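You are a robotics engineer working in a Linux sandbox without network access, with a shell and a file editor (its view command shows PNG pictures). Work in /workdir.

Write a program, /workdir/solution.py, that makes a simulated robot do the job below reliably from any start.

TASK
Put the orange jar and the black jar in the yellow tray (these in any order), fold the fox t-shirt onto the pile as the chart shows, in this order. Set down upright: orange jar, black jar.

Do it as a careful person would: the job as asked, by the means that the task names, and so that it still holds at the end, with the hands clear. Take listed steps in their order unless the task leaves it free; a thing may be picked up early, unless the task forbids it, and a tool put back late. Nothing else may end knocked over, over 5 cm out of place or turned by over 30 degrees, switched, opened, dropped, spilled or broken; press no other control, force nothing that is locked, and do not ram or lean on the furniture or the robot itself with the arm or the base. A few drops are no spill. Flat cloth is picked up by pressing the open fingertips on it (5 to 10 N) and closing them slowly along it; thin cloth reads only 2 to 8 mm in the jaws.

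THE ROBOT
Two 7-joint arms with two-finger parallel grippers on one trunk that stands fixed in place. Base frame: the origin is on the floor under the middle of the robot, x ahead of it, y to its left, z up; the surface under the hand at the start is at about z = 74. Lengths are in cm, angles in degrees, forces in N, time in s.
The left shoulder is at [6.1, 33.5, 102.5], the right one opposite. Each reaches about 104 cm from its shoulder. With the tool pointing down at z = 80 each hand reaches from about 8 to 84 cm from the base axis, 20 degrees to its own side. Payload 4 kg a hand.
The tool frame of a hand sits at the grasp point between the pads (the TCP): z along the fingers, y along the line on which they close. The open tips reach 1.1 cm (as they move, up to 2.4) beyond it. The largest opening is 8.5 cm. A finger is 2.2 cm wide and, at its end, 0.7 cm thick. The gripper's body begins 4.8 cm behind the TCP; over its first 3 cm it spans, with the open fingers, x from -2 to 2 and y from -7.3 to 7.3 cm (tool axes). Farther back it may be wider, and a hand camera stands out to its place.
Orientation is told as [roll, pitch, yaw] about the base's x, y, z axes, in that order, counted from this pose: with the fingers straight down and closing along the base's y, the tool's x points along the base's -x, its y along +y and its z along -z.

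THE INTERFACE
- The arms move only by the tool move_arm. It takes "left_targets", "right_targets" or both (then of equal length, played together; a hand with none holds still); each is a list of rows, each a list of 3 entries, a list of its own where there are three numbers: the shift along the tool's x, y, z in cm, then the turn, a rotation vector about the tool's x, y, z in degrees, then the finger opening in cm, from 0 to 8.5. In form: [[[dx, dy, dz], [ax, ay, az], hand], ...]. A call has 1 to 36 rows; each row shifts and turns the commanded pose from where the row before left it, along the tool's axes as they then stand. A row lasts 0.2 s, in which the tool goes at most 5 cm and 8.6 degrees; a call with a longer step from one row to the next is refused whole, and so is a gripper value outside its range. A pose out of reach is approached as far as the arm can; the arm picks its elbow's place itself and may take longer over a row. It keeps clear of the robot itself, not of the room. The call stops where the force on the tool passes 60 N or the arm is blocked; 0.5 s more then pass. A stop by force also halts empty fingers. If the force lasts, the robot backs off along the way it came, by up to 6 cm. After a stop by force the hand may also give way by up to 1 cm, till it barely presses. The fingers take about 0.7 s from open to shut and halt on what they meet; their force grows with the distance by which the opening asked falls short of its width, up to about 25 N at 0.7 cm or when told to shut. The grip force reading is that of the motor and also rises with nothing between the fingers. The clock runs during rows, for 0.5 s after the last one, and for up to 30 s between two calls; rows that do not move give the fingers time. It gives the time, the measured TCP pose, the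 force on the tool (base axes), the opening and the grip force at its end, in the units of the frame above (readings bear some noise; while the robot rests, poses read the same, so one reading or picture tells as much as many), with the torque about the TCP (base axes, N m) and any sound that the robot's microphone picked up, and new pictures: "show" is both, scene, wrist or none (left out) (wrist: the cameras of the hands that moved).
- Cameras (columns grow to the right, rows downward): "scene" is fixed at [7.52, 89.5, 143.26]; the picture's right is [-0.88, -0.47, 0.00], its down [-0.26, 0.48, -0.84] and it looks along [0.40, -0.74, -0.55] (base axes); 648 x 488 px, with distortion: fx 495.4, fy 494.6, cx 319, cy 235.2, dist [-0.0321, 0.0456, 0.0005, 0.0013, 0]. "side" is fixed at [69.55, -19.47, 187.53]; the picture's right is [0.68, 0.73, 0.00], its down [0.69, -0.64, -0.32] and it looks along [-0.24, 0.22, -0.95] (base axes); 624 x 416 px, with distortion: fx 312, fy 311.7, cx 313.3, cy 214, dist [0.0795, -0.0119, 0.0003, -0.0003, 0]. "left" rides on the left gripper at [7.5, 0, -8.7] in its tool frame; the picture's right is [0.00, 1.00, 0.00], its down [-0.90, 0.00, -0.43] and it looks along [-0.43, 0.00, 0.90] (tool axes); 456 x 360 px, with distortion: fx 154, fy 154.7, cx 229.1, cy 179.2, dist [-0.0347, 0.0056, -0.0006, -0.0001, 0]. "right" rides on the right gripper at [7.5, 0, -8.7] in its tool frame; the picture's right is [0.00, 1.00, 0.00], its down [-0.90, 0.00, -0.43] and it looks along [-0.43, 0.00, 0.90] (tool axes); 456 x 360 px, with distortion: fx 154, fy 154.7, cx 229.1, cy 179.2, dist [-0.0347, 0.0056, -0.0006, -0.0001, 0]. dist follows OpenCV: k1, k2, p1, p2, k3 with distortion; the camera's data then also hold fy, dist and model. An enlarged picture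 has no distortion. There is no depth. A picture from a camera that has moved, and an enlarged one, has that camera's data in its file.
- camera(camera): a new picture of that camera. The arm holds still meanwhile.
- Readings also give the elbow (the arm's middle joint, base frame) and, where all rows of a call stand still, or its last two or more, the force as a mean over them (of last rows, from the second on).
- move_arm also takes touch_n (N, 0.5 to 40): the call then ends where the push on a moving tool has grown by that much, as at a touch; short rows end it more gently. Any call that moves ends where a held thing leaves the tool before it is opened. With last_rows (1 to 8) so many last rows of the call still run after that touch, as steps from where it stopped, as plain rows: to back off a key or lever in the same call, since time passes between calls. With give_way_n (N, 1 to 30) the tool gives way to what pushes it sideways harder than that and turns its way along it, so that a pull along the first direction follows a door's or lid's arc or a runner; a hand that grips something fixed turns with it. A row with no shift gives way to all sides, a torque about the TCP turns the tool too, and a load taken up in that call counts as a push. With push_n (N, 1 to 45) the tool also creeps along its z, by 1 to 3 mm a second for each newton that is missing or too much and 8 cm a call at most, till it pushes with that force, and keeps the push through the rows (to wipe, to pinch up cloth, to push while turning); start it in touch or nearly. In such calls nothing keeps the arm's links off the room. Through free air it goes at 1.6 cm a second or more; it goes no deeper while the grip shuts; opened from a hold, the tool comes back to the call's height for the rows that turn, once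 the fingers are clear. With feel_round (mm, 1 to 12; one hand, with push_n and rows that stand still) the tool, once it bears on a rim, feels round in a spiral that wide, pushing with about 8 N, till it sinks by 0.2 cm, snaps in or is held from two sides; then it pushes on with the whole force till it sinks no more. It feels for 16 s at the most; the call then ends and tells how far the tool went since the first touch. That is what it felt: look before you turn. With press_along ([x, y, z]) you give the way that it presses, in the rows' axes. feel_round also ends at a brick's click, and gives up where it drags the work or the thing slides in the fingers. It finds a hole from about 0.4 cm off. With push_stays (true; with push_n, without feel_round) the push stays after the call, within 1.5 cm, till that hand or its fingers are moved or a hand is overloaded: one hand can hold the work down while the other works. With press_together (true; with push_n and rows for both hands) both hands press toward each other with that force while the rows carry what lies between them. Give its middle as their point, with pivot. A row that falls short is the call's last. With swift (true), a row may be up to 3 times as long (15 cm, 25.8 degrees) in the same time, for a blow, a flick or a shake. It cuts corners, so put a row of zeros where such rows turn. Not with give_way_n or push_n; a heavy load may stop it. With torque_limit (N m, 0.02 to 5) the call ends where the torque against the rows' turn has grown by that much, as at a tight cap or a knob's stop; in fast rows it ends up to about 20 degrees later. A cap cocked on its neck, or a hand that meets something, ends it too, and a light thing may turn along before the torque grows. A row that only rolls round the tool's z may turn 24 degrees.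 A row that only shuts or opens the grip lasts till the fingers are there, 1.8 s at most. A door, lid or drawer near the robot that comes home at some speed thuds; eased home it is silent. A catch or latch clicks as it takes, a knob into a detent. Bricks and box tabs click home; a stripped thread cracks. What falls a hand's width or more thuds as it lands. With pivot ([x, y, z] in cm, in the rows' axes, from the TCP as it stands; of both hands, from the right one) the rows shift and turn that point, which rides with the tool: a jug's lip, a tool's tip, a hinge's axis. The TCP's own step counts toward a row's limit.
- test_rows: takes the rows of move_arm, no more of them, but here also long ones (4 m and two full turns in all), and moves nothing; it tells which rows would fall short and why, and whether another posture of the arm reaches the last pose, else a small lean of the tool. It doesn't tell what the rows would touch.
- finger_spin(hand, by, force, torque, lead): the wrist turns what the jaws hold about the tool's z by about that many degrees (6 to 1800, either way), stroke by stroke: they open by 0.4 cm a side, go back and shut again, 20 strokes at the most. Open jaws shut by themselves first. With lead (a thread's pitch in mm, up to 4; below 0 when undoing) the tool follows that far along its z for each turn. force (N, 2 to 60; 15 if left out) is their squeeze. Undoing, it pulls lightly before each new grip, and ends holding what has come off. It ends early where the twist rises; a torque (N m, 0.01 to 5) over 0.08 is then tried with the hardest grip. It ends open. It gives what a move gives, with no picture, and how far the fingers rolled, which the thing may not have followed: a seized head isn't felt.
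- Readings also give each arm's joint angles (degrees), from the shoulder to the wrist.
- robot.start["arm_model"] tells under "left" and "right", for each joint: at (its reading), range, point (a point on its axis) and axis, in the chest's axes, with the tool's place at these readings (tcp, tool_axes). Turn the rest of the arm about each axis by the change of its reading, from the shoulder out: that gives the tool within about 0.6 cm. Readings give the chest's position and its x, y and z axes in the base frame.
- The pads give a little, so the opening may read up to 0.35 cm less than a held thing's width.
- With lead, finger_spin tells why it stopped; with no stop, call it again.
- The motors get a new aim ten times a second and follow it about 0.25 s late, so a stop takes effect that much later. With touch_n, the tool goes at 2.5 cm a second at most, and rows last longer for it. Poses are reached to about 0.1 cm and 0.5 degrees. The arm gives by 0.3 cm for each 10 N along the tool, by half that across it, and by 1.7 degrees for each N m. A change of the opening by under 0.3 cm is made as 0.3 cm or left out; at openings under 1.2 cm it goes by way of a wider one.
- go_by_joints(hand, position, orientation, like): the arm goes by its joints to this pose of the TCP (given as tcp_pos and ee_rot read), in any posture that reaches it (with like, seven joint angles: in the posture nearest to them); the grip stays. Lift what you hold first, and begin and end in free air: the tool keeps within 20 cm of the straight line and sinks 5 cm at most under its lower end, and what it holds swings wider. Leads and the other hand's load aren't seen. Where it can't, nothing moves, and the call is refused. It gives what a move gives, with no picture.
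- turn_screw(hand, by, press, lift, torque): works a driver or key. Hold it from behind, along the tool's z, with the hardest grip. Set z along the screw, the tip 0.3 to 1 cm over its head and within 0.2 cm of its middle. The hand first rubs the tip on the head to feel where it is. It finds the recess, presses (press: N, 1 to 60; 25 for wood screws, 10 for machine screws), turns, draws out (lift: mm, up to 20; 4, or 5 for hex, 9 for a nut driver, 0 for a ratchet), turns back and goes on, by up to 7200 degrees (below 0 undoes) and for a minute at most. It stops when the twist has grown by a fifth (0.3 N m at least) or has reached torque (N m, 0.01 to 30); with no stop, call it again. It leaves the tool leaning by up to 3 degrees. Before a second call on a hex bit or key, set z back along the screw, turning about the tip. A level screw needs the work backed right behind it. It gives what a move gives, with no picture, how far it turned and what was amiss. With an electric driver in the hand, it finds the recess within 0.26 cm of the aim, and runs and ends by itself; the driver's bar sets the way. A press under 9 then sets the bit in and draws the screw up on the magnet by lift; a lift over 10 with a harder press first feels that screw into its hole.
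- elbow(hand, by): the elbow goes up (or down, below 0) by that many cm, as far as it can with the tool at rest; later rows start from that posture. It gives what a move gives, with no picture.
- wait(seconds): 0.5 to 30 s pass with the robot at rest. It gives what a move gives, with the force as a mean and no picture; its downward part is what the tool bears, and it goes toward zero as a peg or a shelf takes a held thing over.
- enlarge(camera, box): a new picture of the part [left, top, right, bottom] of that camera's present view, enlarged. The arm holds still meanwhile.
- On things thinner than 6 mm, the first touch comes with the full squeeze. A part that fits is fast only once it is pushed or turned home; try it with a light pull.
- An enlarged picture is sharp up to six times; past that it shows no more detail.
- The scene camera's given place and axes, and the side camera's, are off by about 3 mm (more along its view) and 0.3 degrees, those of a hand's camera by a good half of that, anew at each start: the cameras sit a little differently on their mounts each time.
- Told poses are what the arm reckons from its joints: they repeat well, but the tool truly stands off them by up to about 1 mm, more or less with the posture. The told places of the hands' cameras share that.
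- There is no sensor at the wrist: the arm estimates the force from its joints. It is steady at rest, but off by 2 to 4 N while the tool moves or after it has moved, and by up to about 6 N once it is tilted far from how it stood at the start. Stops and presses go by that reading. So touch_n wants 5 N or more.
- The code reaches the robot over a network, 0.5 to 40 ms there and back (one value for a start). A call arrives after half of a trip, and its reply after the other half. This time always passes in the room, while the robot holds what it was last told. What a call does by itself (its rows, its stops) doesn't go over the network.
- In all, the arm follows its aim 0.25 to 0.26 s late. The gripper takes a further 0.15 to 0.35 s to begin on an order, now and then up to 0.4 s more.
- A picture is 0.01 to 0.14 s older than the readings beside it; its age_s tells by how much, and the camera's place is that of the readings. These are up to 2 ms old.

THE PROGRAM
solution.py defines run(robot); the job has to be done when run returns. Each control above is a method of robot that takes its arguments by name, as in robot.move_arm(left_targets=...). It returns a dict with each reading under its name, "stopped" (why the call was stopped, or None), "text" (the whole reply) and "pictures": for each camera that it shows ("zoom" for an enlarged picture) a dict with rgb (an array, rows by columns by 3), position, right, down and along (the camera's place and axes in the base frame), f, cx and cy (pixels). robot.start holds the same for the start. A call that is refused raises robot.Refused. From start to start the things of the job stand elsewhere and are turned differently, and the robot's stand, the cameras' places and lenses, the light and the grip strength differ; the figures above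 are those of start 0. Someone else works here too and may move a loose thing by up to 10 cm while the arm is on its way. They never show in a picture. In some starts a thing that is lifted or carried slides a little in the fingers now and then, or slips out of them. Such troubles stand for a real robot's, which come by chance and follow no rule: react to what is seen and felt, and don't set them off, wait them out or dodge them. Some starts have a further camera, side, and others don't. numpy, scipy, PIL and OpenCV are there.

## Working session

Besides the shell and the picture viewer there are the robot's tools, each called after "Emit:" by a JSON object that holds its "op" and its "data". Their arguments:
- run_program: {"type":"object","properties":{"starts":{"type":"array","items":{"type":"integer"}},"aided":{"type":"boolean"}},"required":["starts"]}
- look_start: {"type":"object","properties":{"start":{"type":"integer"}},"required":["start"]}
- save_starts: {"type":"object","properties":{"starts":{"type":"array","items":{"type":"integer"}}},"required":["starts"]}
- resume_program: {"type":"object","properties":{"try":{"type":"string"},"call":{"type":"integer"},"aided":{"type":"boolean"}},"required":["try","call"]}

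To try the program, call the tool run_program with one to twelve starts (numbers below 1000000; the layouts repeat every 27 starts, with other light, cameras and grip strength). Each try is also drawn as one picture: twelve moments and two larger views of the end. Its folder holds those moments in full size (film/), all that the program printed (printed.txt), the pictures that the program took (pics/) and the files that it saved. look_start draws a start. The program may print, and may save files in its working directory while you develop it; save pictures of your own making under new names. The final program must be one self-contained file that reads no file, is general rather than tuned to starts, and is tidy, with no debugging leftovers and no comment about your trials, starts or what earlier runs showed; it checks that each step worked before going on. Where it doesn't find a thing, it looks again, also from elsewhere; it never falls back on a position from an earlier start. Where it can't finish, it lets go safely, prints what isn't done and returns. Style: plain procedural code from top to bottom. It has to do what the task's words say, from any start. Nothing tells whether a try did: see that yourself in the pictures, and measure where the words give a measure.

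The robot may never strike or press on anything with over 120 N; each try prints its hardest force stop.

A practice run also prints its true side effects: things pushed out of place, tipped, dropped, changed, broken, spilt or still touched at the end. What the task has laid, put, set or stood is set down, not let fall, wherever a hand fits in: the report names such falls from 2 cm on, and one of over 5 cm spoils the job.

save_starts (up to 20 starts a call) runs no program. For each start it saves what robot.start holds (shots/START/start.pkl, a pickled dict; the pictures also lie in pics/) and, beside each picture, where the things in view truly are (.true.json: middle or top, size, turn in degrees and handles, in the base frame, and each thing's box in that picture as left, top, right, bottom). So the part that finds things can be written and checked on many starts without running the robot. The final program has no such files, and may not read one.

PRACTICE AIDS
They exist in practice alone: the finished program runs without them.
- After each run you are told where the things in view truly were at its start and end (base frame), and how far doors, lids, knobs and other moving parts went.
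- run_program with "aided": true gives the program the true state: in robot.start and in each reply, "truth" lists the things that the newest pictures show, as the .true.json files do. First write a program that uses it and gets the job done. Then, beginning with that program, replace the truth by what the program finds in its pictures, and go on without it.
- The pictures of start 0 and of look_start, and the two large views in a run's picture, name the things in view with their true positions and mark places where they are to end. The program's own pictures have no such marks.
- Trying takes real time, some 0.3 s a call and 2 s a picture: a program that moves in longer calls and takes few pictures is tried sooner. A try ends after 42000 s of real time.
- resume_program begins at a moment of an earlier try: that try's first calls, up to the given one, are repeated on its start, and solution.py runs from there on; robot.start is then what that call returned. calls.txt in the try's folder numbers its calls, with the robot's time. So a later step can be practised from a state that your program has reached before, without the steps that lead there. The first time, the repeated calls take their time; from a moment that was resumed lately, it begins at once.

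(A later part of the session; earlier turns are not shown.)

```bash
cd /workdir && wc -l src/*.py dev/*.py
```

```text
   244 src/a_motion.py
   167 src/b_pictures.py
   220 src/c_room.py
   238 src/d_jars.py
   120 src/e_cloth.py
    77 src/f_spread.py
   227 src/g_fold.py
    13 dev/build.py
    47 dev/dbg.py
    28 dev/e1.py
    37 dev/e10.py
    32 dev/e11.py
    44 dev/e12.py
    33 dev/e13.py
     9 dev/e2.py
    35 dev/e3.py
    12 dev/e4.py
    18 dev/e5.py
    15 dev/e6.py
    25 dev/e7.py
    22 dev/e8.py
    27 dev/e9.py
     8 dev/ed.py
    12 dev/elb.py
    29 dev/fake.py
    28 dev/ik.py
    13 dev/last.py
    49 dev/lib0.py
    10 dev/mon.py
    10 dev/mont.py
    29 dev/off.py
    12 dev/ov.py
    10 dev/pin.py
    17 dev/res.py
    30 dev/st.py
    18 dev/stage.py
     9 dev/summ.py
    13 dev/t1.py
     4 dev/t10.py
     9 dev/t2.py
    10 dev/t3.py
    11 dev/t4.py
    10 dev/t5.py
    14 dev/t6.py
     8 dev/t7.py
     8 dev/t8.py
     9 dev/t9.py
  2070 total
```

```bash
cd /workdir && cat src/a_motion.py src/b_pictures.py
```

```text
import itertools

import cv2
import numpy as np
from scipy import ndimage, optimize
from scipy.spatial.transform import Rotation

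HANDS = ("left", "right")
TABLE = 74.0
SHOULDER = {"left": np.array([6.1, 33.5, 102.5]), "right": np.array([6.1, -33.5, 102.5])}
UPPER_ARM, FOREARM, HAND_LENGTH = 42.1, 31.4, 31.0

state = {}


class Unfinished(Exception):
    """A step of the job could not be done."""


# ---------------------------------------------------------------- geometry

def unit(degrees):
    return np.array([np.cos(np.radians(degrees)), np.sin(np.radians(degrees))])


def bearing(vector):
    return float(np.degrees(np.arctan2(vector[1], vector[0])))


def wrap(degrees, period=360.0):
    return (degrees + period / 2) % period - period / 2


def norm(vector):
    return float(np.linalg.norm(vector))


def at(xy, height):
    """The point over xy at a height above the table."""
    return np.array([xy[0], xy[1], TABLE + height])


def to_world(frame, local):
    """A frame is (x, y, angle) on the table; local points are (along, to the left)."""
    return np.asarray(frame[:2]) + np.asarray(local, float) @ np.array([unit(frame[2]), unit(frame[2] + 90)])


def to_local(frame, points):
    return (np.asarray(points, float)[..., :2] - frame[:2]) @ np.array([unit(frame[2]), unit(frame[2] + 90)]).T


# ---------------------------------------------------------------- arms
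# A pose is [x, y, z, heading, lean x, lean y, opening]. The heading is the side on which
# the hand's camera sits; the lean tilts the fingers from straight down, in degrees.

def tool_axes(pose):
    x = unit(pose[3])
    upright = np.array([[x[0], x[1], 0], [x[1], -x[0], 0], [0, 0, -1]])
    return cv2.Rodrigues(np.radians([pose[5], -pose[4], 0]))[0] @ upright


def outward(hand, point):
    return bearing(np.asarray(point)[:2] - SHOULDER[hand][:2])


def wrist_of(pose):
    return pose[:3] - HAND_LENGTH * tool_axes(pose)[:, 2]


def strain(hand, pose):
    """Above zero where the arm would be too stretched or its wrist too bent."""
    line = wrist_of(pose) - SHOULDER[hand]
    span = norm(line)
    slope = np.arcsin(line[2] / span)
    slope -= np.arccos(np.clip((span ** 2 + FOREARM ** 2 - UPPER_ARM ** 2) / (2 * span * FOREARM), -1, 1))
    forearm = np.append(unit(bearing(line)) * np.cos(slope), np.sin(slope))
    bend = np.degrees(np.arccos(np.clip(forearm @ tool_axes(pose)[:, 2], -1, 1)))
    return max(span - 71.5, (bend - 112) / 3)


def make_pose(hand, point, heading, opening, lean=(0, 0)):
    """A pose at the point, leaning outward as much as the arm needs to get there."""
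    for extra in range(0, 100, 2):
        pose = np.array([*point, heading, *(np.asarray(lean) + extra * unit(outward(hand, point))), opening], float)
        if strain(hand, pose) <= 0:
            break
    centre = outward(hand, wrist_of(pose))
    pose[3] = centre + wrap(heading - centre)
    return pose


def measured_pose(hand):
    reading = state["reading"]
    axes = Rotation.from_euler("xyz", reading[hand + "_ee_rot"], degrees=True).as_matrix() * [-1, 1, -1]
    lean = unit(bearing(axes[:, 2])) * np.degrees(np.arccos(np.clip(-axes[2, 2], -1, 1)))
    heading = bearing(Rotation.from_rotvec([-lean[1], lean[0], 0], degrees=True).apply(axes[:, 0]))
    pose = np.array([*reading[hand + "_tcp_pos"], heading, *lean, state["opening"][hand]])
    roll = reading[hand + "_joint angles"][6] * (1 if hand == "right" else -1)
    centre = outward(hand, wrist_of(pose)) + roll
    pose[3] = centre + wrap(heading - centre)
    return pose


def pose_of(hand):
    return state["aim"][hand].copy()


def width_of(hand):
    return state["reading"][hand + "_width"]


def changed(pose, shift=(0, 0, 0), opening=None):
    pose = pose.copy()
    pose[:3] += shift
    if opening is not None:
        pose[6] = opening
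    return pose


def move(ways, pace=4.8, **options):
    """Takes each hand through its poses, at most pace cm a row; the hands keep in step."""
    ways = {hand: np.atleast_2d(way) for hand, way in ways.items()}
    legs = max(len(way) for way in ways.values())
    paces = np.broadcast_to(pace, legs)
    if paces.max() > 5:
        options["swift"] = True
    track = {hand: [pose_of(hand)] for hand in ways}
    for leg in range(legs):
        ends = {hand: way[min(leg, len(way) - 1)] for hand, way in ways.items()}
        count = 1
        for hand, end in ends.items():
            gap = end - track[hand][-1]
            turn = np.hypot(gap[3], norm(gap[4:6])) + 0.4 * min(abs(gap[3]), norm(gap[4:6]))
            roll = abs(gap[3] - outward(hand, wrist_of(end)) + outward(hand, wrist_of(track[hand][-1])))
            count = max(count, int(np.ceil(max(norm(gap[:3]) / paces[leg], turn / (12 if paces[leg] > 5 else 8.4), roll / 10.5))))
        for hand, end in ends.items():
            track[hand] += [changed(pose, opening=end[6]) for pose in np.linspace(track[hand][-1], end, count + 1)[1:]]
    rows = {hand: [] for hand in ways}
    for hand, poses in track.items():
        axes = [tool_axes(pose) for pose in poses]
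        for i in range(len(poses) - 1):
            shift = axes[i].T @ (poses[i + 1][:3] - poses[i][:3])
            turn = Rotation.from_matrix(axes[i].T @ axes[i + 1]).as_rotvec(degrees=True)
            rows[hand].append([shift.tolist(), turn.tolist(), float(poses[i + 1][6])])
    for first in range(0, len(rows[hand]), 36):
        targets = {hand + "_targets": part[first:first + 36] for hand, part in rows.items()}
        state["reading"] = state["robot"].move_arm(**targets, **options)
        if state["reading"]["stopped"]:
            break
    arrived = not state["reading"]["stopped"]
    for hand in ways:
        end = track[hand][-1]
        state["opening"][hand] = end[6]
        actual = measured_pose(hand)
        miss = norm(actual[:3] - end[:3]) + 0.1 * norm(actual[3:6] - end[3:6])
        slack = 1.0 if end[2] < TABLE + 3.2 else 0.22
        state["aim"][hand] = end if miss < slack and not state["reading"]["stopped"] else actual
        arrived = arrived and miss < 1.5
    log_move(ways, track)  #DBG
    return arrived


def swivel_of(hand):
    """How far the elbow has swung sideways about the line from the shoulder to the wrist."""
    line = wrist_of(measured_pose(hand)) - SHOULDER[hand]
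    side = np.append(unit(bearing(line) + 90), 0)
    elbow = np.asarray(state["reading"][hand + "_elbow"]) - SHOULDER[hand]
    return abs(bearing([elbow @ np.cross(line / norm(line), side), elbow @ side]))


def go_upright(hand, pose):
    """Takes a hand to a pose in free air, in the posture with the elbow up and ahead."""
    side = 1 if hand == "right" else -1
    ahead = outward(hand, wrist_of(pose))
    angles = Rotation.from_matrix(tool_axes(pose) * [-1, 1, -1]).as_euler("xyz", degrees=True)
    try:
        state["reading"] = state["robot"].go_by_joints(
            hand=hand, position=pose[:3].tolist(), orientation=angles.tolist(),
            like=[side * ahead, 25, 0, 75, 0, 85, side * float(wrap(pose[3] - ahead))])
        state["aim"][hand] = measured_pose(hand)
    except state["robot"].Refused:
        move({hand: pose})
    log("  go_upright", hand, state["reading"][hand + "_joint angles"])  #DBG


def raise_elbow(hand):
    if swivel_of(hand) > 17:
        try:
            state["reading"] = state["robot"].elbow(hand=hand, by=20)
        except state["robot"].Refused:
            return
        if norm(measured_pose(hand)[:3] - pose_of(hand)[:3]) > 0.22:
            state["aim"][hand] = measured_pose(hand)
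        log("  elbow", hand, state["reading"][hand + "_joint angles"])  #DBG


def travel(ways):
    """Moves empty hands through free air, one after the other if they would meet, and keeps their elbows up."""
    for hand in ways:
        if abs(state["reading"][hand + "_joint angles"][2]) > 60 and pose_of(hand)[2] > TABLE + 20:
            go_upright(hand, pose_of(hand))
        raise_elbow(hand)
    turns = [list(ways)]
    if len(ways) == 2:
        tracks = [np.vstack([pose_of(hand), ways[hand]]) for hand in HANDS]
        tracks = [np.pad(track, [(0, max(map(len, tracks)) - len(track)), (0, 0)], "edge") for track in tracks]
        tracks = [np.vstack([np.linspace(*leg, 5) for leg in zip(track, track[1:])]) for track in tracks]
        left, right = ([arm_balls(hand, pose) for pose in track] for hand, track in zip(HANDS, tracks))
        gaps = np.minimum([[gap_between(one, other) for other in right] for one in left], 5)
        turns = max((gaps.diagonal().min() + 0.5, [HANDS]), (min(*gaps[:, 0], *gaps[-1]), [["left"], ["right"]]),
                    (min(*gaps[0], *gaps[:, -1]), [["right"], ["left"]]), key=lambda choice: choice[0])
        if turns[0] < 5 or len(turns[1]) > 1: log("  turns", *turns)  #DBG
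        turns = turns[1]
    arrived = all([move({hand: ways[hand] for hand in hands}, pace=9) for hands in turns])
    for hand in ways:
        raise_elbow(hand)
    return arrived


def other_than(hand):
    return HANDS[1 - HANDS.index(hand)]


def tip_height(pose):
    """How far the lowest fingertip corner lies under the TCP."""
    reach = 2.4 - 5.7 * (1 - np.sqrt(1 - ((pose[6] / 2 - 0.55) / 5.7) ** 2))
    x, y, z = tool_axes(pose)[2]
    return -z * reach + 1.1 * abs(x) + (pose[6] / 2 + 0.7) * abs(y)


def tips_at(pose, height):
    pose = pose.copy()
    pose[2] = TABLE + height + tip_height(pose)
    return pose


def begin(robot):
    state.clear()
    state.update(robot=robot, reading=robot.start)
    state["opening"] = {hand: min(8.5, robot.start[hand + "_width"]) for hand in HANDS}
    state["opening"] = {hand: w if robot.start[hand + "_grip_force"] < 5 else 0 for hand, w in state["opening"].items()}  #DBG
    state["aim"] = {hand: measured_pose(hand) for hand in HANDS}


# ---------------------------------------------------------------- pictures
# Pictures are redrawn as maps of a level plane: rows run along x, columns along y.

CELL = 0.2
MAP_ORIGIN = np.array([12.0, -105.0])
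MAP_SHAPE = (500, 1000)
MAP_XY = np.stack(np.indices(MAP_SHAPE), -1).astype(np.float32) * CELL + MAP_ORIGIN.astype(np.float32)


def take_picture(camera, box=None):
    if box is None:
        reply = state["robot"].camera(camera=camera)
    else:
        reply = state["robot"].enlarge(camera=camera, box=[int(round(edge)) for edge in box])
    log_truth(reply)  #DBG
    return reply["pictures"][camera if box is None else "zoom"]


def project(picture, points):
    """Pixel columns and rows of points in the base frame; far outside for those not in view."""
    axes = np.array([picture["right"], picture["down"], picture["along"]], np.float32)
    local = (np.asarray(points, np.float32) - np.asarray(picture["position"], np.float32)) @ axes.T
    depth = np.maximum(local[..., 2], 1e-3)
    x, y = np.clip(local[..., 0] / depth, -3, 3), np.clip(local[..., 1] / depth, -3, 3)
    if picture.get("dist") is not None:
        k1, k2, p1, p2, k3 = (float(k) for k in picture["dist"])
        r2 = x * x + y * y
        gain = np.where(r2 < 5, 1 + r2 * (k1 + r2 * (k2 + r2 * k3)), 1)
        x, y = x * gain + 2 * p1 * x * y + p2 * (r2 + 2 * x * x), y * gain + p1 * (r2 + 2 * y * y) + 2 * p2 * x * y
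    return np.stack([picture["cx"] + picture["f"] * x, picture["cy"] + picture.get("fy", picture["f"]) * y], -1)


def to_map(picture, height, layer=None):
    """The picture, or a layer made from it, drawn onto the plane at that height above the table."""
    points = np.dstack([MAP_XY, np.full(MAP_SHAPE, TABLE + height, np.float32)])
    pixels = project(picture, points).astype(np.float32)
    return cv2.remap(picture["rgb"] if layer is None else layer.astype(np.float32), pixels, None, cv2.INTER_LINEAR)


def aimed_picture(hand, centre, radius, height=0.0):
    """An enlarged picture of a patch of the table, from the part of the view that the fingers leave free."""
    whole = take_picture(hand)
    rows, columns = whole["rgb"].shape[:2]
    ring = project(whole, [at(np.asarray(centre)[:2] + radius * unit(angle), height) for angle in range(0, 360, 30)])
    free = free_rows(whole)
    low, high = np.maximum(ring.min(0), 0), np.minimum(ring.max(0), [columns, free])
    tall = np.clip(max(high[1] - low[1], (high[0] - low[0]) * rows / columns), rows / 6, free)
    half = np.array([tall * columns / rows, tall]) / 2
    middle = np.clip((low + high) / 2, half, [columns, free] - half)
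    return take_picture(hand, [*(middle - half), *(middle + half)])


def free_rows(picture):
    """The rows of a hand's picture that lie above its fingers."""
    return int(picture["cy"] + 0.07 * picture["f"])


def colours(hand, picture):
    """Layers that tell how teal, orange, yellow, dark or table-like each pixel is: positive means yes."""
    rgb = cv2.GaussianBlur(picture["rgb"].astype(np.float32), (0, 0), 0.7)
    seen = np.zeros(rgb.shape[:2], bool)
    seen[1:max(free_rows(picture), 2), 1:-1] = True
    seen[-1] = False
    samples = rgb[seen][::7]
    if hand not in state.setdefault("cast", {}):
        bright = samples[samples.min(1) >= np.median(samples.min(1))]
        state["cast"][hand] = np.median(bright / bright.mean(1, keepdims=True), 0)
    samples = samples / state["cast"][hand]
    plain = samples[(np.ptp(samples, axis=1) < 0.12 * samples.max(1)) & (samples.min(1) > 50)]
    rgb /= np.median(plain, 0) * state["cast"][hand] if len(plain) > 200 else 150 * state["cast"][hand]
    red, green, blue = rgb.transpose(2, 0, 1)
    top = rgb.max(2) + 0.08
    layers = {
        "teal": (np.minimum(green, 1.1 * blue) - red) / top - 0.18,
        "warm": (red - blue) / top - 0.42,
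        "orange": np.minimum((red - blue) / top - 0.36, (red - green) / top - 0.26),
        "yellow": np.minimum((green - blue) / top - 0.28, 0.27 - (red - green) / top),
        "dark": np.log(0.8 / (top + 2 * np.maximum(red - blue, 0))),
        "table": np.minimum(rgb.min(2) - 0.5, 0.14 - np.ptp(rgb, axis=2) / top),
        "light": rgb.mean(2),
        "seen": np.ones_like(top),
    }
    return {"whole": layers, **{name: layer * seen for name, layer in layers.items()}}


def look(hand, centre=None, radius=None, height=0.0):
    """A view: a new picture of a hand's camera with its colour layers."""
    picture = take_picture(hand) if centre is None else aimed_picture(hand, centre, radius, height)
    picture["hand"] = hand; save_pic(picture, sys._getframe(1).f_code.co_name)  #DBG
    return {**picture, **colours(hand, picture)}


def mask_of(view, colour, height=0.0):
    return to_map(view, height, view[colour]) > 0


def disc(radius):
    size = 2 * int(round(radius / CELL)) + 1
    return cv2.getStructuringElement(cv2.MORPH_ELLIPSE, (size, size))


def grown(mask, radius):
    """The mask widened by a radius in cm, or narrowed if that is negative."""
    return (cv2.dilate if radius > 0 else cv2.erode)(mask.astype(np.uint8), disc(abs(radius))) > 0


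def blobs(mask, least):
    """The connected parts of a mask with at least that many square cm, the largest first."""
    _, labels, stats, _ = cv2.connectedComponentsWithStats(mask.astype(np.uint8))
    areas = stats[1:, cv2.CC_STAT_AREA] * CELL ** 2
    return [labels == i + 1 for i in np.argsort(-areas)[:8] if areas[i] >= least]


def area_of(mask):
    return np.count_nonzero(mask) * CELL ** 2


def outline_of(mask):
    """The outer contour of a mask's largest part, anticlockwise seen from above."""
    contours, _ = cv2.findContours(mask.astype(np.uint8), cv2.RETR_EXTERNAL, cv2.CHAIN_APPROX_NONE)
    points = (max(contours, key=cv2.contourArea)[:, 0, ::-1] * CELL + MAP_ORIGIN).astype(np.float32)
    return points if cv2.contourArea(points, True) > 0 else points[::-1].copy()


def drawn(polygon):
    cells = np.round((np.asarray(polygon) - MAP_ORIGIN)[:, ::-1] / CELL * 16).astype(np.int32)
    return cv2.fillPoly(np.zeros(MAP_SHAPE, np.uint8), [cells], 1, shift=4) > 0


def distances_to(mask):
    """A map of the distance to a mask's border, negative inside it."""
    inside = mask.astype(np.uint8)
    return (cv2.distanceTransform(1 - inside, cv2.DIST_L2, 5) - cv2.distanceTransform(inside, cv2.DIST_L2, 5)) * CELL


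def hull_of(points):
    return cv2.convexHull(np.ascontiguousarray(points, np.float32))[:, 0]


def evenly_round(polygon, count):
    closed = np.vstack([polygon, polygon[:1]])
    way = np.append(0, np.cumsum(np.linalg.norm(np.diff(closed, axis=0), axis=1)))
    return np.column_stack([np.interp(np.arange(count) * way[-1] / count, way, part) for part in closed.T])


def sample(layer, points):
    cells = (np.asarray(points) - MAP_ORIGIN) / CELL
    return ndimage.map_coordinates(layer, [cells[..., 0], cells[..., 1]], order=1, mode="nearest")


def box_around(points):
    """The frame, length and width of the smallest rectangle around the points."""
    centre, size, angle = cv2.minAreaRect(np.ascontiguousarray(points, np.float32))
    return np.array([*centre, angle + (90 if size[1] > size[0] else 0)]), max(size), min(size)


def rectangle(frame, length, width):
    return to_world(frame, np.array([[1, 1], [-1, 1], [-1, -1], [1, -1]]) * [length / 2, width / 2])


def hidden_by(view, footprint, height):
    """The part of the table that a block on this footprint covers in a view."""
    eye = np.asarray(view["position"])
    top = eye[:2] + (footprint - eye[:2]) * (eye[2] - TABLE) / (eye[2] - TABLE - height)
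    return drawn(hull_of(np.vstack([footprint, top])))
```

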